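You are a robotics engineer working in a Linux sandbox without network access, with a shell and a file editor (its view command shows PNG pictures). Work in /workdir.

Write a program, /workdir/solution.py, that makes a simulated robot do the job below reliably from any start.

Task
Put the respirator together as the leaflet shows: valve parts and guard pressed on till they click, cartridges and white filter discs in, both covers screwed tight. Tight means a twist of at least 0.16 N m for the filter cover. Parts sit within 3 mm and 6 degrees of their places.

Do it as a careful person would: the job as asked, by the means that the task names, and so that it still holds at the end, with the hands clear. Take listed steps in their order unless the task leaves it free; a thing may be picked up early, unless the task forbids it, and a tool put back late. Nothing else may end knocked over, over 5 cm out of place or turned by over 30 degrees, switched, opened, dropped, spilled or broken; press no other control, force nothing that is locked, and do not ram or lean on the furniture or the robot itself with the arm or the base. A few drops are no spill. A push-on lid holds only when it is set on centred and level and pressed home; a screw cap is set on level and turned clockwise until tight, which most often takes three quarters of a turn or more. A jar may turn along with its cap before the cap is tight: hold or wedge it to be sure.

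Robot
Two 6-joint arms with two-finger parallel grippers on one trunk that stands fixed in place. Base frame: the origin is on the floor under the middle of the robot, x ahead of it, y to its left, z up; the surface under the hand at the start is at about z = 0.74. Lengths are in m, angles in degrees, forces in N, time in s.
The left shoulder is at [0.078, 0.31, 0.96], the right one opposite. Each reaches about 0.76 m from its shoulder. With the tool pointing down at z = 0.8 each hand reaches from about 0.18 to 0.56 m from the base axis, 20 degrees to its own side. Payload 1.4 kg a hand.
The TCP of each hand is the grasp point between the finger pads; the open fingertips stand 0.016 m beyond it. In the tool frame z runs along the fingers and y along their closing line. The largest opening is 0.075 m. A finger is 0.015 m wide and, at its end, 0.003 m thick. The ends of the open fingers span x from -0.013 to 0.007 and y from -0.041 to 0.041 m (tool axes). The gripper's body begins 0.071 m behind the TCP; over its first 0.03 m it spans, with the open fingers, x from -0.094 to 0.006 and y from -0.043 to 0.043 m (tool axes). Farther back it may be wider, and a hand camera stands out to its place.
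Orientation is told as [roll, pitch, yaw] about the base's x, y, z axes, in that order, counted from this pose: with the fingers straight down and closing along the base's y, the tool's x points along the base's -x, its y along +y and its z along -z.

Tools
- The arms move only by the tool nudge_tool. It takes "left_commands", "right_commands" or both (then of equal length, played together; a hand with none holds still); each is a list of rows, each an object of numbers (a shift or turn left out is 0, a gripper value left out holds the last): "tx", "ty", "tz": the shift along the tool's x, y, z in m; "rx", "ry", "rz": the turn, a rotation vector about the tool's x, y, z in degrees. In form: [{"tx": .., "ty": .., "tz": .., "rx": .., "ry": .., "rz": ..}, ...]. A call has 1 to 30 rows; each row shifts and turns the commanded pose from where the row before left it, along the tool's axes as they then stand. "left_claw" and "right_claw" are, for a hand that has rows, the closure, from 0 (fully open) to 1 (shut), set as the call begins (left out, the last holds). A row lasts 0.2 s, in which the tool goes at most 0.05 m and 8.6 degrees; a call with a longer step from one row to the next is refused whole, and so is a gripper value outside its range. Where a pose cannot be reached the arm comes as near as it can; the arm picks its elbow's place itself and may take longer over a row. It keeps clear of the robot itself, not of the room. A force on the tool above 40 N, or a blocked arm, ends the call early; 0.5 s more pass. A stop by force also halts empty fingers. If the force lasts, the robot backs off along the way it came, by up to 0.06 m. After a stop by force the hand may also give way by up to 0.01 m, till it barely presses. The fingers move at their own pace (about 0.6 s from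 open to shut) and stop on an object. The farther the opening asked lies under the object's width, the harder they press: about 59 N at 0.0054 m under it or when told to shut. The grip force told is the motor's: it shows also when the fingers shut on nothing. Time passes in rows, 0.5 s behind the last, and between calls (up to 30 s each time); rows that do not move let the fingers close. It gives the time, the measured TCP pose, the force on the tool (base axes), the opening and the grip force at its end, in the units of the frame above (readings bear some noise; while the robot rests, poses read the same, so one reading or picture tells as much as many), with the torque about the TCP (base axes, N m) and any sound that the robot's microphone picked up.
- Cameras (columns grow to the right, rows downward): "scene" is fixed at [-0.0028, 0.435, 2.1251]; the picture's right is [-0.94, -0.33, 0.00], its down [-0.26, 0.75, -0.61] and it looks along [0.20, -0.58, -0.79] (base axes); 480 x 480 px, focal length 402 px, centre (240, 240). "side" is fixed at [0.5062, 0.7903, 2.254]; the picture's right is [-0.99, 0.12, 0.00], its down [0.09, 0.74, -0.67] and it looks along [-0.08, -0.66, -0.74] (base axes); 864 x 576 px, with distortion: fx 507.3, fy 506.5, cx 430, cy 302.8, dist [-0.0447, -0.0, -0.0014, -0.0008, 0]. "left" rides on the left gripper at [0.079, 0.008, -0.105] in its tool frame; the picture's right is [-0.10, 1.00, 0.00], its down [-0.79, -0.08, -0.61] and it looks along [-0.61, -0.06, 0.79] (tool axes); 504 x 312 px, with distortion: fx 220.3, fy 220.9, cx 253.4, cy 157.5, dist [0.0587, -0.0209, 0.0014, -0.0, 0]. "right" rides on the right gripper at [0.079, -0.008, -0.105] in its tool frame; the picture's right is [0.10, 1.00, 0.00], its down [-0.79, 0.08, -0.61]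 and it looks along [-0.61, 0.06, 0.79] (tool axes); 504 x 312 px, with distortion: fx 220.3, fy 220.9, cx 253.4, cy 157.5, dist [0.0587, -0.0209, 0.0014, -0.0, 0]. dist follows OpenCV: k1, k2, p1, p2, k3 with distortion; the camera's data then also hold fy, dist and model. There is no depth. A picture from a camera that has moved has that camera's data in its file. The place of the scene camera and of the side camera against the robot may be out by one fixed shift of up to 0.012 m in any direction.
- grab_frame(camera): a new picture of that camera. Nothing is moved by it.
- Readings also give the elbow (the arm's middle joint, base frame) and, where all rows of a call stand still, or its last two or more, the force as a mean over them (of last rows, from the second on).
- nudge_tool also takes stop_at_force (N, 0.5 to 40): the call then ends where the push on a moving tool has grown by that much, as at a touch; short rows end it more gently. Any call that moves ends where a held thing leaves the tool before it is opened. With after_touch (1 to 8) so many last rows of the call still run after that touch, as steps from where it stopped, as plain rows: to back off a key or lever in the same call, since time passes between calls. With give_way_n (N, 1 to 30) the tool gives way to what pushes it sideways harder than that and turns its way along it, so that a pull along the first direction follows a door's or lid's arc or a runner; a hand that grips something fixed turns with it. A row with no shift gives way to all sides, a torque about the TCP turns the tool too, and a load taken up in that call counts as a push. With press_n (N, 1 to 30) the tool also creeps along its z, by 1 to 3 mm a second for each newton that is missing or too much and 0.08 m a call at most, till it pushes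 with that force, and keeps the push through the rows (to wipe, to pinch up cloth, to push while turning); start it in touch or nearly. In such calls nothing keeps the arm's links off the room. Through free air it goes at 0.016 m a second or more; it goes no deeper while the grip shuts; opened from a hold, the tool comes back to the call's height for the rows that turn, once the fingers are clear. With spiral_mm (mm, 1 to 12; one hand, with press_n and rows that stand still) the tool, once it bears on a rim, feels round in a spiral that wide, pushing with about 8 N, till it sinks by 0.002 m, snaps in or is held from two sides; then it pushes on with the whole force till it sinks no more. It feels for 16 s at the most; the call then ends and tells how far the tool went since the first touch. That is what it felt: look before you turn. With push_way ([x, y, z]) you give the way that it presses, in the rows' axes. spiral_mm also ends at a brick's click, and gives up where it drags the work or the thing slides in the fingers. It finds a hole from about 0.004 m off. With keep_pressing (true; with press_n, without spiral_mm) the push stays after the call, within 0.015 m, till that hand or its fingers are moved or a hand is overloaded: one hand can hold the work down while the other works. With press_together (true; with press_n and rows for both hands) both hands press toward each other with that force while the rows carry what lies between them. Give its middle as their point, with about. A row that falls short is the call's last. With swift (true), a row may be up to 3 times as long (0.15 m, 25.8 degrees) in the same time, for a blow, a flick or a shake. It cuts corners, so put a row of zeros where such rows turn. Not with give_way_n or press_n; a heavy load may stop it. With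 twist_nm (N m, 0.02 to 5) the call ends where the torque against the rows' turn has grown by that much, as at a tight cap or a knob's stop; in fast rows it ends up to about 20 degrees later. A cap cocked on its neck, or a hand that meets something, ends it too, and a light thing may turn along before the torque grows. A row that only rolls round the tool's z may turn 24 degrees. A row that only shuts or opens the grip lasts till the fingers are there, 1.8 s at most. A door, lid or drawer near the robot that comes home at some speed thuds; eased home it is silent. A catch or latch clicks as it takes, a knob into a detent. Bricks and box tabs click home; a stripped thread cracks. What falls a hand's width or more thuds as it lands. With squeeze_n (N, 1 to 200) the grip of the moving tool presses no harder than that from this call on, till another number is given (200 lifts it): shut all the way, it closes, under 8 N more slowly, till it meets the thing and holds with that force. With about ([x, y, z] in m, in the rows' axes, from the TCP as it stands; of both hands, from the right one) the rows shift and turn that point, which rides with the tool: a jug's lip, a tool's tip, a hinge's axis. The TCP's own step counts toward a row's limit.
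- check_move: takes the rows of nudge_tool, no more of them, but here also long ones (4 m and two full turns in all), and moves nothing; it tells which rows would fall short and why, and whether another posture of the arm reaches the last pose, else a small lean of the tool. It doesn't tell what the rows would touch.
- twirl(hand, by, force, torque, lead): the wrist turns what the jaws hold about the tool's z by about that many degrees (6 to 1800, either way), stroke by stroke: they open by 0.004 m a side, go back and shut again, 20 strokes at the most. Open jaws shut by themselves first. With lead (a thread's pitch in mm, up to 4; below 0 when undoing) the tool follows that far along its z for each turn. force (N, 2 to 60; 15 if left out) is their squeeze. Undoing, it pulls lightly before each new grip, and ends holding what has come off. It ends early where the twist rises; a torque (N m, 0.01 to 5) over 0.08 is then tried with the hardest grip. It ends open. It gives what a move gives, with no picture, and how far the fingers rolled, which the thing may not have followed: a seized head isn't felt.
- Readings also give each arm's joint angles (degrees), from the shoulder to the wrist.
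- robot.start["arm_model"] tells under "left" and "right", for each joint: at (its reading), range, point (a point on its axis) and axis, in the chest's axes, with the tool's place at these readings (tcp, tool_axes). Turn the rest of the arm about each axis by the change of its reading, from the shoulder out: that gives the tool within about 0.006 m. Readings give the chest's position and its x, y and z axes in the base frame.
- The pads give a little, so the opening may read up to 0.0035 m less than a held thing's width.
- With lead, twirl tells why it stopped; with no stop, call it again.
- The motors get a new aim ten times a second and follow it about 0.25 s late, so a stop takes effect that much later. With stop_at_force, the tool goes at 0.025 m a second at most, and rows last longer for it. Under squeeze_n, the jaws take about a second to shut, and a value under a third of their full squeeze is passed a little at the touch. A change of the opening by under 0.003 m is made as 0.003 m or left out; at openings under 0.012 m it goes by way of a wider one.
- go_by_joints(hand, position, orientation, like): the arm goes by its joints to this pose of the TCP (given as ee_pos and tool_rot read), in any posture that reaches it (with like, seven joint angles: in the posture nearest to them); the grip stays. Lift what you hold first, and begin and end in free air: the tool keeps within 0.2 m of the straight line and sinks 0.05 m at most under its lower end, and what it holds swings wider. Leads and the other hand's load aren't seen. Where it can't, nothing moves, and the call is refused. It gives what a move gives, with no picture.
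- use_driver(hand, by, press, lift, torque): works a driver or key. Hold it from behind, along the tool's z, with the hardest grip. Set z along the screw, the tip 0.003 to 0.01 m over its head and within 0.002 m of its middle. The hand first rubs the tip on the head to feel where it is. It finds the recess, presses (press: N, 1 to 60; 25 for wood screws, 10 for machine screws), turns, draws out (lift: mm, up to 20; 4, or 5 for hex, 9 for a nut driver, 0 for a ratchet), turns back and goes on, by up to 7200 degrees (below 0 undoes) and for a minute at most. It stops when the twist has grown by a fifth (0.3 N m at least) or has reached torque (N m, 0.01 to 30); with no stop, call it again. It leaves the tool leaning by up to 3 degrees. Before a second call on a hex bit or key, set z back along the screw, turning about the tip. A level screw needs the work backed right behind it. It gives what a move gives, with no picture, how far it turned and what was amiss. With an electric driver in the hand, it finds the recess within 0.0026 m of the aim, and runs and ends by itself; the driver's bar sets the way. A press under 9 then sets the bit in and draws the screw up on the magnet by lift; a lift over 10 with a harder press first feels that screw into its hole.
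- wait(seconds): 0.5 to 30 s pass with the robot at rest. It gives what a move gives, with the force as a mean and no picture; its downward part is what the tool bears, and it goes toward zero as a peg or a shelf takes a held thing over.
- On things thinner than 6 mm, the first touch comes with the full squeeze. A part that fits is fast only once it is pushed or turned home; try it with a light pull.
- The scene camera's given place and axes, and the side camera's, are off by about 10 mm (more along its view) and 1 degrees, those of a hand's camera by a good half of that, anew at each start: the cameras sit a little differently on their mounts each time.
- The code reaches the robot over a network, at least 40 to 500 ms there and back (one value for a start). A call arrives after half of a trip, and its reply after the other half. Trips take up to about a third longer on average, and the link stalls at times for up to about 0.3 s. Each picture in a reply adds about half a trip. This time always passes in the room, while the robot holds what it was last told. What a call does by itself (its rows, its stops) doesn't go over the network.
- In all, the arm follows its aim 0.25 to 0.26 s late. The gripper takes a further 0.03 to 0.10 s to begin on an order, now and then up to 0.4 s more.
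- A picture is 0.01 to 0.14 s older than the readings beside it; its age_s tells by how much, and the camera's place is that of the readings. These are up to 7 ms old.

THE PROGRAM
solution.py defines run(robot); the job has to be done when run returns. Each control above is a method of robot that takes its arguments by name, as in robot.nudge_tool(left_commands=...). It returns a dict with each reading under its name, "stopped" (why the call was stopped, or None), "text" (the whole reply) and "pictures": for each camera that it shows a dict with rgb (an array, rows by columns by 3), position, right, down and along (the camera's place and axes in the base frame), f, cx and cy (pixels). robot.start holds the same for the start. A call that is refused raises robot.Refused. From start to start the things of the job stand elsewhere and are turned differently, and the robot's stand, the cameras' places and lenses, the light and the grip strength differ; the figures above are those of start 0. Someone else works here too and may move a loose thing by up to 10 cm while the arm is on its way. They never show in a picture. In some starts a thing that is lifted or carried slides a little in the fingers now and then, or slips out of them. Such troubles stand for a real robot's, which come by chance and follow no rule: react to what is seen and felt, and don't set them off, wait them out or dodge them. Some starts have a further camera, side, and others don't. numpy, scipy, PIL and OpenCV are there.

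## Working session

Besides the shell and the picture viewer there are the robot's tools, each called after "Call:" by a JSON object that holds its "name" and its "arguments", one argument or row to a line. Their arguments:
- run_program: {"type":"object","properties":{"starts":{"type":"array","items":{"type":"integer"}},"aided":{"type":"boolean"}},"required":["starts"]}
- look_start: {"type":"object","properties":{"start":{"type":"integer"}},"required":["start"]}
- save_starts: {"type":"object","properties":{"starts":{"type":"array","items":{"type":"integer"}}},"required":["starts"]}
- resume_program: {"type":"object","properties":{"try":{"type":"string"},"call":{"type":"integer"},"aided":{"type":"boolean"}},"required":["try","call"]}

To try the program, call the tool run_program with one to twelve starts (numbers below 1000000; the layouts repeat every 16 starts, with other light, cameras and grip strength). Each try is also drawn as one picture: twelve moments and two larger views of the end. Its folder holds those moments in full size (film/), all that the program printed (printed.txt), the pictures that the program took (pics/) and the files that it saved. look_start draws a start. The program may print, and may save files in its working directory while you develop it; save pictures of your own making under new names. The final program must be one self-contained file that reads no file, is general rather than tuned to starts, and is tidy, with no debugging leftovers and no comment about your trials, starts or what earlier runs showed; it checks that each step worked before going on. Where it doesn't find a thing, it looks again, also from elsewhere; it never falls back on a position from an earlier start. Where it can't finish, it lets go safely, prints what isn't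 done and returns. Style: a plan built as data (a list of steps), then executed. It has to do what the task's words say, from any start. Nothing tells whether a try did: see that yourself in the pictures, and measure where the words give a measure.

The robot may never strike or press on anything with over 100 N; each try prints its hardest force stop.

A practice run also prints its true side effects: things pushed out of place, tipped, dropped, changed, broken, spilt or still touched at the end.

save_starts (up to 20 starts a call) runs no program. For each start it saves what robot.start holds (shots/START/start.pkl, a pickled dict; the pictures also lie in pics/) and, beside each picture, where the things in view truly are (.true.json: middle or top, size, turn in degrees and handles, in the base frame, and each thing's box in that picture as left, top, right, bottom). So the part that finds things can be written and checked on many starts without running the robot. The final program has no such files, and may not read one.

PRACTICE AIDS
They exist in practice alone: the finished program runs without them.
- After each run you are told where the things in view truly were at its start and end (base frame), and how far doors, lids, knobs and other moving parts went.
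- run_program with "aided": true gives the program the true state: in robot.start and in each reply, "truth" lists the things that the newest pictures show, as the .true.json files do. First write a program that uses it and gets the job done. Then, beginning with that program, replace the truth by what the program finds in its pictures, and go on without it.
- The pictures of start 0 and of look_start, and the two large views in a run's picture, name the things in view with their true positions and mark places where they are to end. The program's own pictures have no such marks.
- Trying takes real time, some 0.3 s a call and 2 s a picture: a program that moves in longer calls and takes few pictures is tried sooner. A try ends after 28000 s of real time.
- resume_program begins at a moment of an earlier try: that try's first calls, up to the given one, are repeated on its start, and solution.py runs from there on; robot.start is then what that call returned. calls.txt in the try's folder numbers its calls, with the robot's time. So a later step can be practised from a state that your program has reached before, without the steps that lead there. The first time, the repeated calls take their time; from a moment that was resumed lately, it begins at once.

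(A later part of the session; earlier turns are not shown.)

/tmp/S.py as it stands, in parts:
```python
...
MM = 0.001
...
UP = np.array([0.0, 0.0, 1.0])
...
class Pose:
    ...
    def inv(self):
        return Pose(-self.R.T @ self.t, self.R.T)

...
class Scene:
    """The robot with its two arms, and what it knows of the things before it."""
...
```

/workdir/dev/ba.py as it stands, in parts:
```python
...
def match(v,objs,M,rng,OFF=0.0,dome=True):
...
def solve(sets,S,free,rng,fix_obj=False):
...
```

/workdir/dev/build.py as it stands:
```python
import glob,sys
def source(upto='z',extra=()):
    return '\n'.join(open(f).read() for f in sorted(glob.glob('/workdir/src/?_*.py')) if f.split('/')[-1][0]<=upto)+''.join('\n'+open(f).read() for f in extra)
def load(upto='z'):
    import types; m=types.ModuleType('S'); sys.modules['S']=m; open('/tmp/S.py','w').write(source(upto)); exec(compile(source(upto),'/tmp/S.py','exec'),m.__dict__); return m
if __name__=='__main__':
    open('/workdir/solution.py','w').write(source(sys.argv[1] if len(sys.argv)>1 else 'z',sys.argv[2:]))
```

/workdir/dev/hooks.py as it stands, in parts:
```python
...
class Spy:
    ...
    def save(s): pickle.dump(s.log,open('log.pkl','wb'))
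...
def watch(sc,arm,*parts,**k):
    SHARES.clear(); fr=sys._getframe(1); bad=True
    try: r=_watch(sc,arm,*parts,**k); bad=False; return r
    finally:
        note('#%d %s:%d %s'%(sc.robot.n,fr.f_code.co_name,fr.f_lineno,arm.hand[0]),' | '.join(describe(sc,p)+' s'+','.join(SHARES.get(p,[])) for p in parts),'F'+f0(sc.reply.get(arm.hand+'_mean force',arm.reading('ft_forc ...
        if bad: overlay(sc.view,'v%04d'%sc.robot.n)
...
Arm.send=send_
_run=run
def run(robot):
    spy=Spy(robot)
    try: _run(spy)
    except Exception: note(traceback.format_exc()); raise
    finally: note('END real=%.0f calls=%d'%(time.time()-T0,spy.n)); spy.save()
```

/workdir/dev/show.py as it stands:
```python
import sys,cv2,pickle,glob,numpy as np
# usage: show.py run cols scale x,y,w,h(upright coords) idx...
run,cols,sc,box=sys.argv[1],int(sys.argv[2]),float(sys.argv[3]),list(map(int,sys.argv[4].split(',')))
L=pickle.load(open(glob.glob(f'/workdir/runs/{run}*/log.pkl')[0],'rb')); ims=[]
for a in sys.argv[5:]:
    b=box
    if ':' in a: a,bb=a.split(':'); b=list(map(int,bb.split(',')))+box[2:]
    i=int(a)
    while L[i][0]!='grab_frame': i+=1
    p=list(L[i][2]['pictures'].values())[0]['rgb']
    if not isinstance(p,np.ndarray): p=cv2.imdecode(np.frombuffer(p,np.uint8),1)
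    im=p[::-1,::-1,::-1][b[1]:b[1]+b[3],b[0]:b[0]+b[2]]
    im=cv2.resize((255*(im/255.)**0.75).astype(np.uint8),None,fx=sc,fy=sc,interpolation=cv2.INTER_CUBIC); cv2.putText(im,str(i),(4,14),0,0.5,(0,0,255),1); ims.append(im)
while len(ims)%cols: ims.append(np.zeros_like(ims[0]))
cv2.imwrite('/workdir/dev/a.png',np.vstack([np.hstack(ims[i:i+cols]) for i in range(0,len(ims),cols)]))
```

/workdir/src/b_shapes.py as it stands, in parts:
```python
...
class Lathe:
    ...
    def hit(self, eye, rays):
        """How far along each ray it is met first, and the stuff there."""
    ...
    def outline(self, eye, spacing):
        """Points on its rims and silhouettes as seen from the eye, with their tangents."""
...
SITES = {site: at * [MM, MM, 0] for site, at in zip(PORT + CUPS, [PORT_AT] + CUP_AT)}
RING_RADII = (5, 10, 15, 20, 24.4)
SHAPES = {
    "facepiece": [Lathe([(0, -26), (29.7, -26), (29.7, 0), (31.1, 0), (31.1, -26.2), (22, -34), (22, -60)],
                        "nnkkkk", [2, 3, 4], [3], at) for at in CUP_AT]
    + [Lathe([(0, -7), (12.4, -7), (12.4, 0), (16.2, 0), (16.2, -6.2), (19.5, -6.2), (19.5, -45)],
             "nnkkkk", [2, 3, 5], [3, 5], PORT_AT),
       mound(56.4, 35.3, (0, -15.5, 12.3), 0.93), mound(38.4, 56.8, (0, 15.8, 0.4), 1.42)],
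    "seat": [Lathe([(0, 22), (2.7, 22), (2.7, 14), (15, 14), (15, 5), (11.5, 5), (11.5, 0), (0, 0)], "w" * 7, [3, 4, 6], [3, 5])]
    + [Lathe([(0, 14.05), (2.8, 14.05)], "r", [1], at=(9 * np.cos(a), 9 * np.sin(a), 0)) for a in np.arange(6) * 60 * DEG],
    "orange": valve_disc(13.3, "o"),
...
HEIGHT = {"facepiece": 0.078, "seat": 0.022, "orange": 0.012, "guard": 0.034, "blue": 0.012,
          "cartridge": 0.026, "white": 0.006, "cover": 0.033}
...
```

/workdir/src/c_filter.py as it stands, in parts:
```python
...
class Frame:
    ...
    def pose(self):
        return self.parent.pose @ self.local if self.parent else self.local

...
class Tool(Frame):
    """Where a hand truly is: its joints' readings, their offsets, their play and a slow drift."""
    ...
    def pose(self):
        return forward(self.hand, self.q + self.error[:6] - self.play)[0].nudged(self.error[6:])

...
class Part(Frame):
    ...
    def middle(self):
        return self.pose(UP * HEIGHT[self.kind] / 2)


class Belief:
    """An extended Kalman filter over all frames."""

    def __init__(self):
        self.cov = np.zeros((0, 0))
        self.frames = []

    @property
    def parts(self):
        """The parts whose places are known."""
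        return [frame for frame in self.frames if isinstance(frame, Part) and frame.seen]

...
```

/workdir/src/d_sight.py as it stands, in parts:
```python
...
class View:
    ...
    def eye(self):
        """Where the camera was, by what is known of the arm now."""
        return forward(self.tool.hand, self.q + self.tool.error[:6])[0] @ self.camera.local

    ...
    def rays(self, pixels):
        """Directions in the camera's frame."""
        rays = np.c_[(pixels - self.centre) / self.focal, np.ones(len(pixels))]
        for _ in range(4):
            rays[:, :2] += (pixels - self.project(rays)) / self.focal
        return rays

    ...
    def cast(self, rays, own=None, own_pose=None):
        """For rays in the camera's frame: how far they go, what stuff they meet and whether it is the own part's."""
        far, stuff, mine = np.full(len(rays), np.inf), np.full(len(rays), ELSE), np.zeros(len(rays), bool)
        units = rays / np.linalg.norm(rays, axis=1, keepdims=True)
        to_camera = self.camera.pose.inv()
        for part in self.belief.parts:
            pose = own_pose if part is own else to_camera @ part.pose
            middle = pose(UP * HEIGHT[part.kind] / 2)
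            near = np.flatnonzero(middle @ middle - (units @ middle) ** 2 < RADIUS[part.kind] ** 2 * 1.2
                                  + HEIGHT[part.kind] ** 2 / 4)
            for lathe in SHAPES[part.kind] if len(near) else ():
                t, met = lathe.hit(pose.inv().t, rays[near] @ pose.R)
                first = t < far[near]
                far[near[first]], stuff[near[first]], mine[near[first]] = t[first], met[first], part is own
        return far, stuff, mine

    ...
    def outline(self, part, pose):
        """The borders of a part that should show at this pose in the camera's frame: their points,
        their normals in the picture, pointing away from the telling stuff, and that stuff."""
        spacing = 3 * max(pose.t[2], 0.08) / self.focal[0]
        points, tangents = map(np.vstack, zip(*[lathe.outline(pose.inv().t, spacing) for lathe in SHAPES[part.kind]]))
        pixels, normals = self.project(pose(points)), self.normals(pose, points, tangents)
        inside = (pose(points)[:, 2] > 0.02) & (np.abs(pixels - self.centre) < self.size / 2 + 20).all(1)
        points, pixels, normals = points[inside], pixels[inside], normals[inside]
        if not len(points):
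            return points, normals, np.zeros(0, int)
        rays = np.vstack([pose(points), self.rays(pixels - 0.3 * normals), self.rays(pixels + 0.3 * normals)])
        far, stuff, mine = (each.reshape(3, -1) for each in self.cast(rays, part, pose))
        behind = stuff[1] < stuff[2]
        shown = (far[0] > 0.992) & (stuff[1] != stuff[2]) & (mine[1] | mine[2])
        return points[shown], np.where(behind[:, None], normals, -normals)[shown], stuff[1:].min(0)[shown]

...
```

```bash
cd /workdir && cut -c1-190 runs/028_start1/log.txt | head -90; ls runs/028_start1/*.jpg
```

```text
>> #0 find  t=0 real=0
#5 search l fa0/0 co1/0 co0/0 ca0/0 ca0/0 wh0/0 wh0/0 bl0/0 bl0/0 or0/0 gu0/0 se0/0
#7 search l fa0/0 co2/0 co0/0 ca0/0 ca0/0 wh1/0 wh0/0 bl0/0 bl0/0 or1/0 gu1/0 se1/0
#9 search l fa1/0 co3/0 co0/0 ca0/0 ca0/0 wh2/0 wh1/0 bl0/0 bl0/0 or2/0 gu2/0 se2/0
#11 search l fa2/0 co4/0 co0/0 ca0/0 ca0/0 wh2/0 wh1/0 bl1/0 bl0/0 or2/0 gu2/0 se2/0
#13 search l fa2/0 co5/0 co0/0 ca0/0 ca0/0 wh2/0 wh1/0 bl1/0 bl0/0 or2/0 gu2/0 se2/0
#15 search l fa2/0 co6/0 co0/0 ca0/0 ca0/0 wh3/0 wh1/0 bl2/0 bl0/0 or2/0 gu2/0 se2/0
#18 search r fa2/0 co7/0 co0/0 ca1/0 ca1/0 wh4/0 wh2/0 bl2/0 bl1/0 or3/0 gu3/0 se3/0
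#20 search r fa3/0 co8/0 co0/0 ca2/0 ca2/0 wh5/0 wh3/0 bl3/0 bl2/0 or4/0 gu4/0 se4/0
#22 search r fa4/0 co9/0 co0/0 ca2/0 ca2/0 wh6/0 wh3/0 bl3/0 bl2/0 or4/0 gu4/0 se5/0
#24 search r fa5/0 co10/0 co0/0 ca2/0 ca2/0 wh6/0 wh3/0 bl4/0 bl2/0 or4/0 gu4/0 se5/0
#26 search r fa6/0 co10/0 co1/0 ca2/0 ca2/0 wh6/0 wh3/0 bl5/0 bl2/0 or4/0 gu4/0 se5/0
#28 search r fa7/0 co10/0 co2/0 ca2/0 ca2/0 wh6/0 wh4/0 bl5/0 bl2/0 or4/0 gu5/0 se5/0
>> #28 fit press the valve seat into the small port t=51 real=40
>> #29 take right seat lean 12 turn 0 cost 5.9 t=51 real=42
#31 take:1391 r seat(334 -46 760) t7 err(-3 5 0) t5 s100 F(-5 -2 -1) w46.1
#33 take:1394 r seat(334 -45 760) t7 err(-3 6 0) t5 s99 F(-0 0 2) w46.1
#35 take:1394 r seat(334 -45 760) t7 err(-3 6 0) t5 s98 F(-0 -1 1) w46.1
     trim (-0.9 -1.8 -2.5) -> (0.0 -0.6 -0.8) 1
#37 take:1396 r seat(334 -45 760) t7 err(-3 6 0) t5 s99 F(-1 -0 2) w46.1
     trim (-0.4 -1.1 -7.2) -> (0.1 0.3 -0.9) 2
     trim (-0.3 -0.3 -7.2) -> (0.4 0.3 0.9) 2
     trim (-0.0 -0.3 -5.4) -> (0.2 -0.1 1.0) 1
#43 take:1399 r seat(334 -45 760) t7 err(-3 6 0) t5 s99 F(-2 -2 1) w46.1
     #44 close_on F(-3.3 -3.3 1.4) Tz 0.03 moved(-0.3 -0.2 -0.9) yaw -0 w28.6 g50
#45 take:1406 r seat(334 -44 759) t7 err(-3 7 -1) t5 s97 F(-3 -3 1) w28.6
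#47 take:1408 r seat(335 -44 812) t7 err(-1 7 -1) t5 s87 F(1 1 -2) w28.6
>> #47 lower_in port in hand(-0.4 0.0 22.5)(-11 -1 -56) t=82 real=70
#50 lower_in:1461 r face(470 -140 787) t1 y-87 err(-2 8 0) t0 y-88 s77 | seat on(-0.8 0.8 139.2) t1.2 true(0.1 -2.4 142.0) t3 s71 F(0 -0 -1) w28.6
#52 lower_in:1464 r face(470 -140 787) t1 y-87 err(-2 8 0) t0 y-88 s85 | seat on(0.5 2.9 80.1) t1.1 true(1.2 -0.5 84.0) t3 s75 F(-1 1 3) w28.6
#54 lower_in:1464 r face(470 -140 787) t1 y-87 err(-2 8 0) t0 y-88 s83 | seat on(1.4 2.9 66.5) t1.4 true(2.2 -0.5 70.0) t3 s72 F(0 -0 1) w28.6
     trim (-3.1 1.3 -6.5) -> (-0.2 -0.2 0.4) 4
#59 lower_in:1468 r face(470 -140 787) t1 y-87 err(-2 8 0) t0 y-88 s84 | seat on(-0.5 0.1 59.8) t0.7 true(0.1 -3.4 63.0) t2 s71 F(1 0 0) w28.6
     trim (-0.1 -0.5 -3.8) -> (0.1 0.2 -0.2) 3
#63 lower_in:1474 r face(470 -140 787) t1 y-87 err(-2 8 0) t0 y-88 s76 | seat on(-0.3 -0.3 56.0) t0.6 true(1.1 -3.5 60.0) t2 s72 F(-1 -0 1) w28.6
     trim (0.3 -0.3 -4.0) -> (-1.3 -0.8 -1.4) 3
#67 lower_in:1474 r face(470 -140 787) t1 y-87 err(-2 8 0) t0 y-88 s83 | seat on(-0.6 1.5 53.5) t0.9 true(0.1 -2.4 57.0) t2 s74 F(0 0 1) w28.6
#69 lower_in:1481 r face(470 -140 787) t0 y-87 err(-2 8 0) t0 y-88 s84 | seat on(-0.9 2.6 52.9) t0.9 true(0.1 -1.4 57.0) t2 s76 F(1 1 3) w28.6
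>> #69 press_home  t=114 real=115
     #70 press_home F(3.1 1.5 7.5) Tz 0.01 moved(-1.0 -0.5 -3.7) yaw -0 w28.6 g50
     #71 press_home F(2.2 0.9 12.2) Tz -0.02 moved(-0.6 -0.3 -0.7) yaw -0 w28.6 g50
     #72 press_home F(0.5 0.6 16.8) Tz -0.01 moved(-0.3 -0.1 -0.5) yaw 0 w28.6 g50
   #73 nudge_tool {'heard': 'snap'}
     #73 press_home F(1.9 1.2 20.8) Tz -0.01 moved(-0.7 -0.3 -2.0) yaw 0 w28.6 g50
     #74 press_home F(0.7 0.3 -1.2) Tz 0.00 moved(1.5 0.8 2.6) yaw 0 w28.6 g50
     #75 relax F(-1.5 -0.5 1.2) Tz 0.01 moved(-0.1 0.3 -0.2) yaw 0 w28.6 g50
#77 fit:1554 r face(470 -140 787) t1 y-86 err(-1 7 0) t0 y-87 s80 F(-2 -1 0) w39.6
#79 fit:1556 r face(469 -140 787) t1 y-86 err(-2 7 0) t0 y-87 s78 | seat on(-0.5 0.8 50.3) t1.5 true(0.3 0.5 52.0) t0 s100 F(-2 0 -3) w39.6
>> #79 fit press the orange disc onto the seat's pin t=134 real=160
#82 search l fa20/0 co21/0 co3/0 ca3/0 ca10/0 wh21/0 wh4/0 bl7/0 bl2/0 or5/0 gu6/0
>> #83 take right orange lean 12 turn 0 cost 5.9 t=143 real=167
#86 take:1391 r oran(322 -148 754) t0 err(-1 5 -0) t0 s100 F(0 -1 2) w26.6
#88 take:1394 r oran(322 -148 754) t0 err(-1 5 -0) t0 s100 F(1 -1 2) w26.6
#90 take:1394 r oran(322 -148 754) t0 err(-1 5 -0) t0 s96 F(0 0 2) w26.6
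     trim (0.5 -0.5 -1.1) -> (0.5 -0.5 -1.1) 0
#91 take:1396 r oran(322 -148 754) t1 err(-1 5 -0) t0 s100 F(0 0 2) w26.6
     trim (0.6 -0.6 -7.6) -> (-0.4 -0.0 0.1) 1
     trim (-0.4 -0.0 -6.4) -> (0.1 0.3 1.1) 1
#94 take:1399 r oran(322 -148 754) t1 err(-1 5 -0) t0 s94 F(-1 -1 1) w26.6
     #95 close_on F(-1.8 -0.1 1.6) Tz -0.01 moved(1.2 0.7 0.1) yaw 0 w6.5 g6
#96 take:1406 r oran(322 -148 754) t1 err(-2 5 -0) t0 s0!,0!,0! F(-2 -0 2) w6.5
!! #96 take: the orange valve disc has moved
!! #96 fit: the orange valve disc has moved
>> #96 recover  t=168 real=191
>> #97 fit press the orange disc onto the seat's pin t=172 real=196
>> #97 lower_in port in hand(1.6 -0.1 17.9)(-11 -0 -56) t=172 real=196
#99 lower_in:1461 r face(470 -140 787) t1 y-86 err(-1 7 0) t0 y-87 s75 | oran on(-0.0 -2.2 140.2) t0.8 true(0.2 -1.5 143.0) t1 s33!,33!,25! F(-5 -2 -1) w6.5
!! #99 lower_in: the orange valve disc has moved
!! #99 fit: the orange valve disc has moved
>> #99 recover  t=174 real=200
>> #99 fit press the orange disc onto the seat's pin t=174 real=200
>> #99 lower_in port in hand(1.6 -0.1 17.9)(-11 -0 -56) t=174 real=200
#100 lower_in:1461 r face(470 -140 787) t1 y-86 err(-1 7 0) t0 y-87 s77 | oran on(-0.0 -2.0 140.3) t0.7 true(0.2 -1.5 143.0) t1 s27!,27!,9! F(-5 -2 -1) w6.5
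!! #100 lower_in: the orange valve disc has moved
!! #100 fit: the orange valve disc has moved
>> #100 recover  t=174 real=201
>> #100 fit press the orange disc onto the seat's pin t=174 real=201
>> #100 lower_in port in hand(1.6 -0.1 17.9)(-11 -0 -56) t=174 real=201
#101 lower_in:1461 r face(469 -140 787) t1 y-86 err(-2 7 0) t0 y-87 s75 | oran on(-0.0 -1.9 140.3) t0.7 true(0.2 -1.5 143.0) t1 s7!,7!,47! F(-5 -2 -1) w6.5
!! #101 lower_in: the orange valve disc has moved
!! #101 fit: the orange valve disc has moved
>> #101 recover  t=174 real=203
>> #101 fit press the orange disc onto the seat's pin t=174 real=203
>> #101 lower_in port in hand(1.6 -0.1 17.9)(-11 -0 -56) t=174 real=203
#102 lower_in:1461 r face(469 -140 787) t1 y-86 err(-2 7 0) t0 y-87 s74 | oran on(-0.0 -1.8 140.4) t0.7 true(0.2 -1.5 143.0) t1 s15!,15!,33! F(-5 -2 -1) w6.5
!! #102 lower_in: the orange valve disc has moved
!! #102 fit: the orange valve disc has moved
>> #102 recover  t=174 real=204
>> #102 fit press the orange disc onto the seat's pin t=174 real=204
>> #102 lower_in port in hand(1.6 -0.1 17.9)(-11 -0 -56) t=174 real=205
runs/028_start1/v0096.jpg
runs/028_start1/v0099.jpg
runs/028_start1/v0100.jpg
runs/028_start1/v0101.jpg
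runs/028_start1/v0102.jpg
runs/028_start1/v0103.jpg
runs/028_start1/v0104.jpg
runs/028_start1/v0105.jpg
```

```bash
cd /workdir && cat > dev/mv.py <<'E'
import sys,cv2,numpy as np,glob
# usage: mv.py cols x,y,w,h scale files...
cols=int(sys.argv[1]); b=list(map(int,sys.argv[2].split(','))); sc=float(sys.argv[3]); ims=[]
for f in sys.argv[4:]:
    im=cv2.imread(f)[b[1]:b[1]+b[3],b[0]:b[0]+b[2]]; im=cv2.resize(im,None,fx=sc,fy=sc,interpolation=cv2.INTER_CUBIC); cv2.putText(im,f.split('/')[-2][:3]+'_'+f.split('start')[-1],(4,14),0,0.5,(0,0,255),1); ims.append(im)
while len(ims)%cols: ims.append(np.zeros_like(ims[0]))
cv2.imwrite('/workdir/dev/a.png',np.vstack([np.hstack(ims[i:i+cols]) for i in range(0,len(ims),cols)]))
E
sed -i 's/cv2.imdecode(np.frombuffer(p,np.uint8),1)/cv2.imdecode(np.frombuffer(p,np.uint8),1)[...,::-1]/' dev/show.py; python3 dev/show.py 028 3 4 200,130,100,80 94 96 99 54 63 69
```

```text
(no output)
```

View /workdir/dev/a.png

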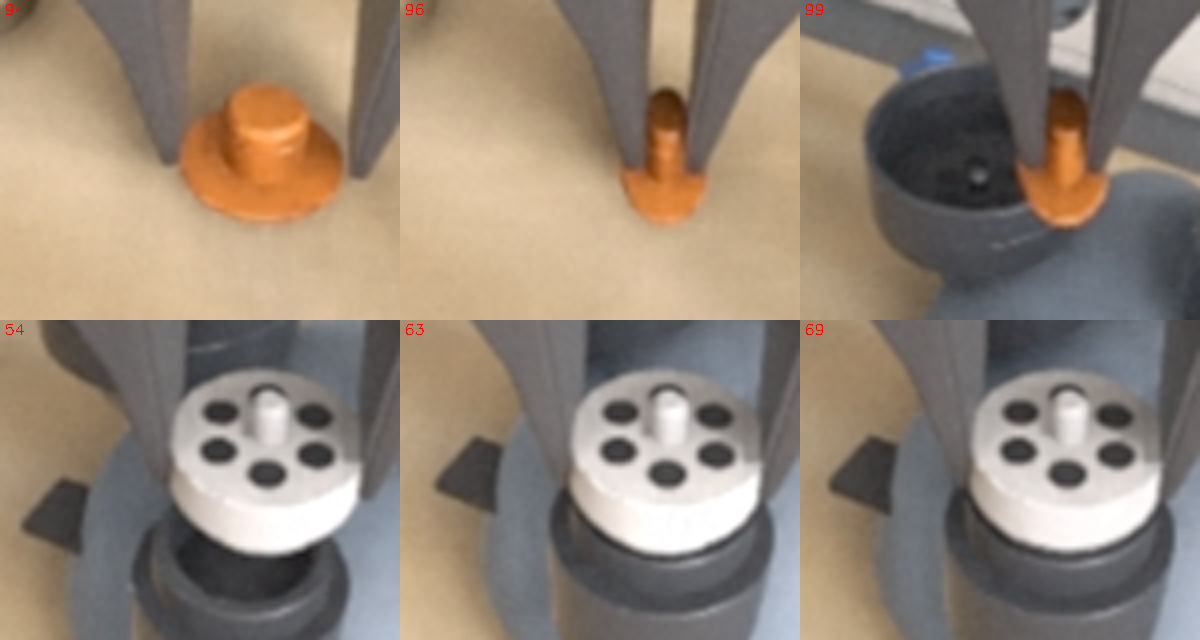

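```bash
cd /workdir && python3 - <<'E'
p='src/c_filter.py'; s=open(p).read()
s=s.replace('''        return self.pose(UP * HEIGHT[self.kind] / 2)
''','''        return self.pose(UP * HEIGHT[self.kind] / 2)

    @property
    def squash(self):
        """The matrix by which the fingers flatten it."""
        if self.kind not in RUBBER or not isinstance(self.parent, Tool):
            return np.eye(3)
        closing = self.local.R[1]
        return np.eye(3) - np.clip(1 - self.parent.opening / KNOB, 0, 0.8) * np.outer(closing, closing)
''')
open(p,'w').write(s)
p='src/b_shapes.py'; s=open(p).read()
s=s.replace('''RING_RADII = ''','''RUBBER, KNOB = ("orange", "blue"), 12.6 * MM
RING_RADII = ''')
open(p,'w').write(s)
p='src/d_sight.py'; s=open(p).read()
s=s.replace('''            for lathe in SHAPES[part.kind] if len(near) else ():
                t, met = lathe.hit(pose.inv().t, rays[near] @ pose.R)
''','''            unsquash = np.linalg.inv(part.squash)
            for lathe in SHAPES[part.kind] if len(near) else ():
                t, met = lathe.hit(pose.inv().t @ unsquash, rays[near] @ pose.R @ unsquash)
''')
s=s.replace('''        points, tangents = map(np.vstack, zip(*[lathe.outline(pose.inv().t, spacing) for lathe in SHAPES[part.kind]]))
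''','''        eye = np.linalg.solve(part.squash, pose.inv().t)
        points, tangents = (np.vstack(each) @ part.squash
                            for each in zip(*[lathe.outline(eye, spacing) for lathe in SHAPES[part.kind]]))
''')
open(p,'w').write(s)
p='src/b_shapes.py'; s=open(p).read()
s=s.replace("(2.7, 14), (15, 14), (15, 5), (11.5, 5), (11.5, 0)","(2.7, 14), (14.6, 14), (14.6, 5), (11.5, 5), (11.5, 0)").replace("at=(9 * np.cos(a), 9 * np.sin(a), 0)","at=(8.8 * np.cos(a), 8.8 * np.sin(a), 0)")
open(p,'w').write(s)
p='dev/hooks.py'; s=open(p).read()
s=s.replace("_run=run\n",'''OPS=[]; DEPTH=[0]; SC=[]
def ident(x):
    sc=SC[0]
    if isinstance(x,Part): return ('@part',sc.parts.index(x))
    if isinstance(x,Tool): return ('@tool',x.hand)
    if isinstance(x,Arm): return ('@arm',x.hand)
    if isinstance(x,Scene): return ('@scene',0)
    if isinstance(x,Pose): return ('@pose',x.t.copy(),x.R.copy())
    return x
def recorded(owner,name):
    f=getattr(owner,name) if owner else globals()[name]
    def g(*a,**k):
        if SC and not DEPTH[0]:
            sc=SC[0]; fr=sys._getframe(1)
            OPS.append((name,len(sc.robot.log),[ident(x) for x in a],k,[(p.site,p.seen) for p in sc.parts],{h:ident(x.held) for h,x in sc.arms.items()},fr.f_code.co_name,fr.f_lineno))
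        DEPTH[0]+=1
        try: return f(*a,**k)
        finally: DEPTH[0]-=1
    if owner: setattr(owner,name,g)
    else: globals()[name]=g
for o,n in ((Frame,'loosen'),(Frame,'hand_to'),(Frame,'restart'),(Scene,'look'),(Scene,'level'),(Scene,'settle'),(None,'watch')): recorded(o,n)
_tloosen=Tool.loosen
_init=Scene.__init__
def init_(sc,robot): _init(sc,robot); SC.append(sc)
Scene.__init__=init_
_run=run
''').replace("SHARES.clear(); fr=sys._getframe(1)","SHARES.clear(); fr=sys._getframe(2)").replace("spy.save()\n","spy.save(); pickle.dump((OPS,SC[0].ground),open('ops.pkl','wb'))\n")
open(p,'w').write(s)
E
python3 dev/build.py z dev/hooks.py
```

```text
(no output)
```

Call:
{"name": "run_program", "arguments": {
  "starts": [1,4],
  "aided": true
}}

```text
start 1: the program ran to its end; ended at 775 s after 648 calls; force stops 0; side effects: none; picture: runs/029_start1/film.png
truly, at the start (base frame, m): respirator facepiece middle [0.472, -0.148, 0.787], turned -88.0 degrees; filter cartridge middle [0.262, -0.056, 0.759], turned 175.0 degrees; white filter disc middle [0.364, 0.114, 0.758], turned -88.0 degrees; filter cartridge middle [0.265, -0.252, 0.759], turned 141.0 degrees; white filter disc middle [0.383, -0.416, 0.758], turned -88.0 degrees; valve seat middle [0.337, -0.051, 0.76], turned -16.0 degrees; orange valve disc middle [0.323, -0.153, 0.754], turned -88.0 degrees; valve guard middle [0.346, -0.217, 0.765], turned 89.0 degrees; blue valve disc middle [0.574, -0.023, 0.752], turned 136.0 degrees; filter cover middle [0.5, 0.193, 0.763], turned 21.0 degrees; blue valve disc middle [0.277, -0.356, 0.753], turned -142.0 degrees; filter cover middle [0.592, -0.428, 0.763], turned -96.0 degrees; respirator board middle [0.423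, -0.15, 0.748], turned -88.0 degrees; respirator leaflet middle [0.707, -0.15, 0.873], turned -90.0 degrees
truly, at the end (base frame, m): respirator facepiece middle [0.404, -0.012, 0.787], turned -87.0 degrees; filter cartridge middle [0.261, -0.056, 0.759], turned 175.0 degrees; white filter disc middle [0.364, 0.114, 0.758], turned -88.0 degrees; filter cartridge middle [0.264, -0.252, 0.759], turned 141.0 degrees; white filter disc middle [0.383, -0.416, 0.758], turned -88.0 degrees; valve seat middle [0.353, -0.014, 0.811], turned -34.0 degrees; orange valve disc middle [0.353, -0.014, 0.821], turned -97.0 degrees; valve guard middle [0.353, -0.014, 0.815], turned 97.0 degrees; blue valve disc middle [0.425, 0.154, 0.754], turned 119.0 degrees; filter cover middle [0.5, 0.193, 0.763], turned 21.0 degrees; blue valve disc middle [0.417, -0.059, 0.808], turned 177.0 degrees; filter cover middle [0.593, -0.428, 0.763], turned -96.0 degrees; respirator board middle [0.423, -0.149, 0.748], turned -88.0 degrees
press a blue disc onto the pin in the other cup: no way to take the blue valve disc
press a blue disc onto the pin in the other cup: no way to take the blue valve disc
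press a blue disc onto the pin in the other cup: no way to take the blue valve disc
press a blue disc onto the pin in the other cup: no way to take the blue valve disc
press a blue disc onto the pin in the other cup: no way to take the blue valve disc
press a blue disc onto the pin in the other cup: no way to take the blue valve disc
press a blue disc onto the pin in the other cup: no way to take the blue valve disc
Not done: press a blue disc onto the pin in the other cup; put one cartridge in; put the other cartridge in; lay a white disc on one cartridge; lay a white disc on the other cartridge; set one cover on; screw that cover tight; set the other cover on; screw that cover tight too

start 4: the program ran to its end; ended at 2183 s after 1473 calls; force stops 0; side effects: none; picture: runs/029_start4/film.png
truly, at the start (base frame, m): respirator facepiece middle [0.522, 0.011, 0.787], turned -90.0 degrees; filter cartridge middle [0.532, 0.142, 0.761], turned 20.0 degrees; white filter disc middle [0.424, 0.276, 0.758], turned -90.0 degrees; filter cartridge middle [0.303, -0.173, 0.758], turned -52.0 degrees; white filter disc middle [0.423, -0.254, 0.758], turned -90.0 degrees; valve seat middle [0.379, 0.086, 0.761], turned -90.0 degrees; orange valve disc middle [0.374, 0.034, 0.754], turned -114.0 degrees; valve guard middle [0.402, -0.052, 0.765], turned -147.0 degrees; blue valve disc middle [0.43, 0.129, 0.754], turned 93.0 degrees; filter cover middle [0.551, 0.318, 0.765], turned 161.0 degrees; blue valve disc middle [0.33, -0.265, 0.754], turned -170.0 degrees; filter cover middle [0.532, -0.132, 0.765], turned 65.0 degrees; respirator board middle [0.474, 0.011, 0.748], turned -90.0 degrees
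truly, at the end (base frame, m): respirator facepiece middle [0.42, -0.024, 0.787], turned -137.0 degrees; filter cartridge middle [0.462, 0.001, 0.827], turned -41.0 degrees; white filter disc middle [0.461, 0.001, 0.843], turned -159.0 degrees; filter cartridge middle [0.393, -0.064, 0.827], turned -87.0 degrees; white filter disc middle [0.393, -0.063, 0.843], turned -106.0 degrees; valve seat middle [0.385, 0.013, 0.811], turned -136.0 degrees; orange valve disc middle [0.385, 0.013, 0.821], turned -154.0 degrees; valve guard middle [0.385, 0.013, 0.815], turned 177.0 degrees; blue valve disc middle [0.462, 0.001, 0.808], turned 38.0 degrees; filter cover middle [0.551, 0.318, 0.765], turned 161.0 degrees; blue valve disc middle [0.393, -0.065, 0.808], turned -179.0 degrees; filter cover middle [0.393, -0.065, 0.834], turned 36.0 degrees
press the guard on: the valve guard has moved
press the guard on: the valve guard has moved
press the guard on: the valve guard has moved
press the guard on: the valve guard has moved
press the guard on: the valve guard has moved
screw that cover tight: the cover does not screw on as it should
screw that cover tight: the cover does not screw on as it should
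screw that cover tight: the facepiece has moved
screw that cover tight: the facepiece has moved
screw that cover tight: cannot find the facepiece
screw that cover tight: cannot find the facepiece
screw that cover tight: cannot find the facepiece
screw that cover tight: cannot find the facepiece
Not done: screw that cover tight; set the other cover on; screw that cover tight too
```

```bash
cd /workdir && tail -1 runs/029_start1/log.txt; tail -1 runs/029_start4/log.txt; grep -E '^(>>|!!)' runs/029_start4/log.txt | cut -c1-140 | awk 'NR<75'
```

```text
END real=917 calls=648
END real=2635 calls=1473
>> #0 find  t=0 real=0
>> #28 fit press the valve seat into the small port t=39 real=35
>> #29 take left seat lean 12 turn 0 cost 7.4 t=39 real=36
>> #47 lower_in port in hand(0.3 0.1 23.9)(-11 -0 -56) t=65 real=61
>> #67 press_home  t=87 real=99
>> #77 fit press the orange disc onto the seat's pin t=103 real=138
>> #78 take left orange lean 12 turn 0 cost 7.4 t=103 real=139
>> #93 lower_in port in hand(1.3 -0.1 18.8)(-11 0 -56) t=121 real=162
>> #122 press_home  t=153 real=220
>> #133 fit press the guard on t=170 real=258
>> #134 take left guard lean 12 turn 0 cost 7.4 t=170 real=259
>> #157 lower_in port in hand(3.5 -0.1 33.0)(-12 1 -56) t=197 real=287
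!! #184 lower_in: the valve guard has moved
!! #184 fit: the valve guard has moved
>> #184 recover  t=224 real=329
>> #185 fit press the guard on t=226 real=332
>> #185 lower_in port in hand(3.4 0.1 33.0)(-12 1 -56) t=226 real=332
!! #202 lower_in: the valve guard has moved
!! #202 fit: the valve guard has moved
>> #202 recover  t=241 real=357
>> #203 fit press the guard on t=243 real=359
>> #203 lower_in port in hand(3.4 0.1 32.9)(-12 0 -56) t=243 real=359
!! #237 lower_in: the valve guard has moved
!! #237 fit: the valve guard has moved
>> #237 recover  t=277 real=410
>> #238 fit press the guard on t=279 real=413
>> #238 lower_in port in hand(3.4 0.3 32.9)(-12 0 -56) t=279 real=413
!! #258 lower_in: the valve guard has moved
!! #258 fit: the valve guard has moved
>> #258 recover  t=298 real=442
>> #259 fit press the guard on t=301 real=445
>> #259 lower_in port in hand(3.3 0.1 33.1)(-11 -0 -56) t=301 real=445
!! #289 lower_in: the valve guard has moved
!! #289 fit: the valve guard has moved
>> #289 recover  t=329 real=490
>> #290 fit press the guard on t=332 real=494
>> #290 lower_in port in hand(3.3 0.3 32.9)(-10 0 -56) t=332 real=494
>> #339 press_home  t=381 real=578
>> #349 fit press a blue disc onto the pin in one cup t=396 real=614
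>> #351 take left facepiece lean 18 turn -4 cost 0.4 t=396 real=617
>> #383 put_down (396 32 822) t=435 real=654
>> #401 take right blue lean 18 turn 0 cost 6.1 t=457 real=699
>> #422 lower_in first cup in hand(-0.4 -0.0 19.7)(-15 -1 -55) t=486 real=733
>> #455 press_home  t=522 real=789
>> #465 fit press a blue disc onto the pin in the other cup t=538 real=824
>> #466 take left blue lean 18 turn 0 cost 6.5 t=538 real=825
>> #489 lower_in second cup in hand(2.6 -0.1 18.6)(-13 1 -56) t=570 real=850
>> #540 press_home  t=623 real=932
>> #552 fit put one cartridge in t=642 real=967
>> #553 take right cartridge lean 8 turn 0 cost 6.1 t=642 real=969
>> #575 lower_in first cup in hand(0.3 0.1 32.8)(-8 -0 -57) t=673 real=992
>> #608 fit put the other cartridge in t=708 real=1040
>> #609 take left cartridge lean 8 turn 0 cost 6.5 t=708 real=1041
>> #634 lower_in second cup in hand(1.6 -0.1 33.3)(-8 1 -57) t=742 real=1071
>> #673 fit lay a white disc on one cartridge t=783 real=1130
>> #674 take right white lean 10 turn 0 cost 6.1 t=783 real=1131
>> #691 lower_in first cup in hand(1.0 -0.3 13.7)(-8 1 -57) t=807 real=1151
>> #711 fit lay a white disc on the other cartridge t=830 real=1175
>> #712 take left white lean 10 turn 0 cost 6.5 t=830 real=1176
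>> #731 lower_in second cup in hand(-0.2 0.0 13.6)(-8 2 -57) t=855 real=1196
>> #763 fit set one cover on t=890 real=1233
>> #764 take right cover lean 8 turn 0 cost 6.1 t=890 real=1234
>> #790 lower_in first cup in hand(0.9 -0.5 27.7)(-6 1 -57) t=926 real=1260
>> #829 catch_thread  t=967 real=1315
>> #835 tighten  t=974 real=1326
!! #980 tighten: the cover does not screw on as it should
>> #980 recover  t=1229 real=1844
>> #986 tighten  t=1240 real=1851
!! #1021 tighten: the cover does not screw on as it should
>> #1021 recover  t=1290 real=1927
>> #1027 tighten  t=1300 real=1940
!! #1030 tighten: the facepiece has moved
>> #1030 recover  t=1308 real=1945
>> #1030 tighten  t=1308 real=1945
```

```bash
cd /workdir && grep -E '^(>>|!!)' runs/029_start1/log.txt | cut -c1-140 | awk 'NR<45'
```

```text
>> #0 find  t=0 real=0
>> #28 fit press the valve seat into the small port t=51 real=41
>> #29 take right seat lean 12 turn 0 cost 5.9 t=51 real=43
>> #48 lower_in port in hand(0.9 0.3 24.6)(-11 -2 -56) t=84 real=71
>> #73 press_home  t=121 real=125
>> #83 fit press the orange disc onto the seat's pin t=141 real=159
>> #84 take right orange lean 12 turn 0 cost 5.8 t=141 real=161
>> #100 lower_in port in hand(2.4 -0.2 19.6)(-11 0 -56) t=168 real=188
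>> #156 press_home  t=252 real=330
>> #166 fit press the guard on t=272 real=367
>> #167 take right guard lean 12 turn 0 cost 5.8 t=272 real=369
>> #187 lower_in port in hand(3.3 -0.1 33.6)(-11 0 -56) t=305 real=397
>> #219 press_home  t=351 real=472
>> #228 fit press a blue disc onto the pin in one cup t=368 real=509
>> #230 take right facepiece lean 10 turn 23 cost 0.4 t=368 real=513
>> #257 put_down (411 -55 822) t=415 real=551
>> #273 take right blue lean 18 turn 90 cost 8.0 t=441 real=594
>> #292 lower_in first cup in hand(1.4 -0.1 18.7)(-13 -1 -56) t=474 real=623
>> #321 press_home  t=520 real=691
>> #332 fit press a blue disc onto the pin in the other cup t=542 real=735
>> #333 take right blue lean 50 turn 10 cost 24.2 t=542 real=736
>> #352 put_down (413 158 769) t=573 real=763
>> #367 fit press a blue disc onto the pin in the other cup t=603 real=802
!! #407 fit: no way to take the blue valve disc
>> #407 recover  t=603 real=819
>> #407 fit press a blue disc onto the pin in the other cup t=603 real=819
!! #447 fit: no way to take the blue valve disc
>> #447 recover  t=603 real=834
>> #447 fit press a blue disc onto the pin in the other cup t=603 real=834
!! #487 fit: no way to take the blue valve disc
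>> #487 recover  t=603 real=851
>> #487 fit press a blue disc onto the pin in the other cup t=603 real=851
!! #527 fit: no way to take the blue valve disc
>> #527 recover  t=603 real=866
>> #527 fit press a blue disc onto the pin in the other cup t=603 real=866
!! #567 fit: no way to take the blue valve disc
>> #567 recover  t=603 real=882
>> #567 fit press a blue disc onto the pin in the other cup t=603 real=882
!! #607 fit: no way to take the blue valve disc
>> #607 recover  t=603 real=898
>> #607 fit press a blue disc onto the pin in the other cup t=603 real=898
!! #647 fit: no way to take the blue valve disc
>> #647 recover  t=603 real=914
```

```bash
cd /workdir && cat > dev/lg.sh <<'E'
#!/bin/bash
# lg.sh run from to : log lines between call numbers
awk -v a=$2 -v b=$3 '{ if (match($0,/#[0-9]+/)) n=substr($0,RSTART+1,RLENGTH-1)+0; if (n>=a && n<=b) print }' /workdir/runs/$1/log.txt | sed -E 's/face\([^|]*err\([^)]*\) (t[0-9]+ y-?[0-9]+)/f \1/; s/lower_in/li/; s/^ +/ /' | cut -c1-${4:-170}
E
chmod +x dev/lg.sh; dev/lg.sh 029_start4 150 186; echo; dev/lg.sh 029_start4 290 350
```

```text
#153 take:1411 l guar(389 -57 765) t1 err(-13 -5 0) t0 s94 F(-4 3 0) w55.2
 #154 close_on F(-1.4 1.6 0.9) Tz 0.00 moved(1.2 -0.9 -0.7) yaw 0 w38.7 g40
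#155 take:1418 l guar(391 -57 766) t1 err(-13 -5 1) t0 s88 F(-1 2 1) w38.7
#157 take:1420 l guar(388 -55 817) t2 err(-12 -6 2) t0 s100 F(1 1 -2) w38.7
>> #157 li port in hand(3.5 -0.1 33.0)(-12 1 -56) t=197 real=287
#160 li:1473 l f t0 y-90 s69 | guar on(0.2 -5.2 128.9) t0.9 true(1.0 -5.4 129.0) t1 s89 F(-6 5 -2) w38.7
#162 li:1476 l f t0 y-90 s74 | guar on(1.3 -0.0 93.1) t1.1 true(2.0 -0.4 94.0) t1 s79 F(2 -3 2) w38.7
#164 li:1476 l f t0 y-90 s76 | guar on(1.4 0.0 82.8) t1.2 true(2.0 -0.4 84.0) t1 s74 F(2 -1 1) w38.7
 trim (-0.1 1.4 -8.8) -> (-0.2 0.1 1.0) 8
#173 li:1480 l f t0 y-90 s78 | guar on(0.0 0.0 72.3) t1.4 true(1.0 -0.4 73.0) t1 s78 F(4 -3 0) w38.7
 trim (-0.0 0.1 -2.3) -> (-0.6 0.2 2.2) 3
#177 li:1486 l f t0 y-90 s78 | guar on(0.7 1.0 67.6) t1.6 true(1.0 -0.4 69.0) t2 s75 F(3 -2 -1) w38.7
 trim (-1.1 0.8 -1.6) -> (-1.1 0.9 1.1) 3
#181 li:1486 l f t0 y-90 s82 | guar on(1.0 1.4 65.1) t1.7 true(1.0 -0.4 66.0) t2 s61 F(3 -2 1) w38.7
 trim (-1.5 1.0 -3.1) -> (-0.3 0.2 -0.2) 2
#184 li:1486 l f t0 y-90 s82 | guar on(-0.0 0.2 62.4) t1.4 true(1.0 -1.4 64.0) t1 s52!,52!,63! F(1 -0 1) w38.7
!! #184 li: the valve guard has moved
!! #184 fit: the valve guard has moved
>> #184 recover  t=224 real=329
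>> #185 fit press the guard on t=226 real=332
>> #185 li port in hand(3.4 0.1 33.0)(-12 1 -56) t=226 real=332

>> #290 fit press the guard on t=332 real=494
>> #290 li port in hand(3.3 0.3 32.9)(-10 0 -56) t=332 real=494
#292 li:1473 l f t0 y-92 s63 | guar on(-1.6 -0.6 126.9) t0.5 true(-0.2 -0.4 128.0) t2 s96 F(-4 4 -2) w38.7
#294 li:1476 l f t0 y-92 s75 | guar on(0.1 -0.4 86.7) t0.5 true(0.8 -0.4 88.0) t1 s77 F(9 -7 -0) w38.7
#296 li:1476 l f t0 y-92 s80 | guar on(1.3 0.3 79.7) t1.2 true(1.8 -0.4 81.0) t1 s80 F(10 -8 0) w38.7
 trim (-0.3 1.4 -5.7) -> (-0.7 0.4 -0.6) 8
#305 li:1480 l f t0 y-92 s84 | guar on(0.7 1.0 75.3) t2.1 true(1.8 0.6 76.0) t1 s75 F(8 -6 0) w38.7
 trim (-1.0 0.7 -1.3) -> (-0.7 0.6 3.0) 8
#314 li:1480 l f t0 y-92 s84 | guar on(0.5 1.0 71.1) t3.1 true(0.8 0.6 72.0) t2 s84 F(1 -1 -0) w38.7
 trim (-1.0 0.6 2.9) -> (-0.0 -0.2 0.3) 1
#316 li:1480 l f t0 y-92 s83 | guar on(-0.2 -0.1 73.2) t3.3 true(0.8 -0.4 74.0) t1 s87 F(3 -2 -0) w38.4
 trim (0.0 -0.2 -3.2) -> (-0.4 0.1 0.3) 2
#319 li:1486 l f t0 y-92 s81 | guar on(0.8 1.3 70.5) t2.8 true(0.8 0.6 72.0) t1 s82 F(-0 1 1) w38.4
 trim (-1.3 0.9 -4.5) -> (-1.2 0.9 0.7) 3
#323 li:1486 l f t0 y-93 s85 | guar on(0.8 1.1 65.0) t2.5 true(1.7 -0.4 66.0) t1 s72 F(2 -2 0) w38.4
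 trim (-1.1 0.9 -3.0) -> (0.9 -0.6 2.2) 3
#327 li:1486 l f t0 y-93 s81 | guar on(-0.4 -0.5 59.3) t2.1 true(0.8 -1.4 61.0) t1 s56 F(-2 1 -0) w38.4
 trim (0.5 -0.4 -1.3) -> (0.1 -0.1 0.8) 3
#331 li:1486 l f t0 y-93 s79 | guar on(0.2 -0.1 56.8) t2.1 true(0.8 -1.4 58.0) t1 s71 F(1 -1 -0) w38.4
 trim (0.1 0.2 -2.8) -> (-0.6 0.4 1.6) 3
#335 li:1486 l f t0 y-93 s77 | guar on(0.1 0.5 52.2) t2.4 true(0.8 -1.4 54.0) t1 s92 F(6 -4 -0) w38.4
 trim (-0.6 0.1 -2.2) -> (-0.3 -0.1 -1.1) 1
#337 li:1486 l f t0 y-93 s72 | guar on(-0.1 0.7 51.7) t2.5 true(0.8 -1.4 53.0) t1 s64 F(2 -0 1) w38.4
#339 li:1493 l f t0 y-93 s73 | guar on(0.5 0.9 49.5) t2.7 true(0.7 -0.4 51.0) t1 s85 F(3 -2 5) w38.4
>> #339 press_home  t=381 real=578
 #340 press_home F(3.1 -2.4 10.3) Tz -0.01 moved(-0.4 0.2 -1.0) yaw 0 w38.4 g40
 #341 press_home F(-1.4 1.0 12.9) Tz 0.02 moved(-0.8 0.3 -1.3) yaw -0 w38.4 g40
 #342 press_home F(-0.7 0.6 17.5) Tz 0.00 moved(-0.7 0.2 -1.1) yaw -0 w38.4 g40
 #343 nudge_tool {'heard': 'snap'}
 #343 press_home F(-1.7 1.6 21.6) Tz -0.04 moved(-0.6 -0.3 -2.1) yaw -0 w38.4 g40
 #344 press_home F(4.9 -3.8 1.4) Tz -0.02 moved(1.9 -1.4 5.5) yaw 0 w38.4 g40
 #345 relax F(1.5 -0.9 0.2) Tz -0.01 moved(-0.0 0.1 -0.1) yaw 0 w38.4 g40
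#347 fit:1566 l f t0 y-93 s82 F(4 -3 1) w48.6
#349 fit:1568 l f t0 y-93 s66 | guar on(-0.0 0.4 48.2) t0.4 true(0.7 -0.4 50.0) t0 s69 F(2 -2 -1) w48.6
>> #349 fit press a blue disc onto the pin in one cup t=396 real=614
```

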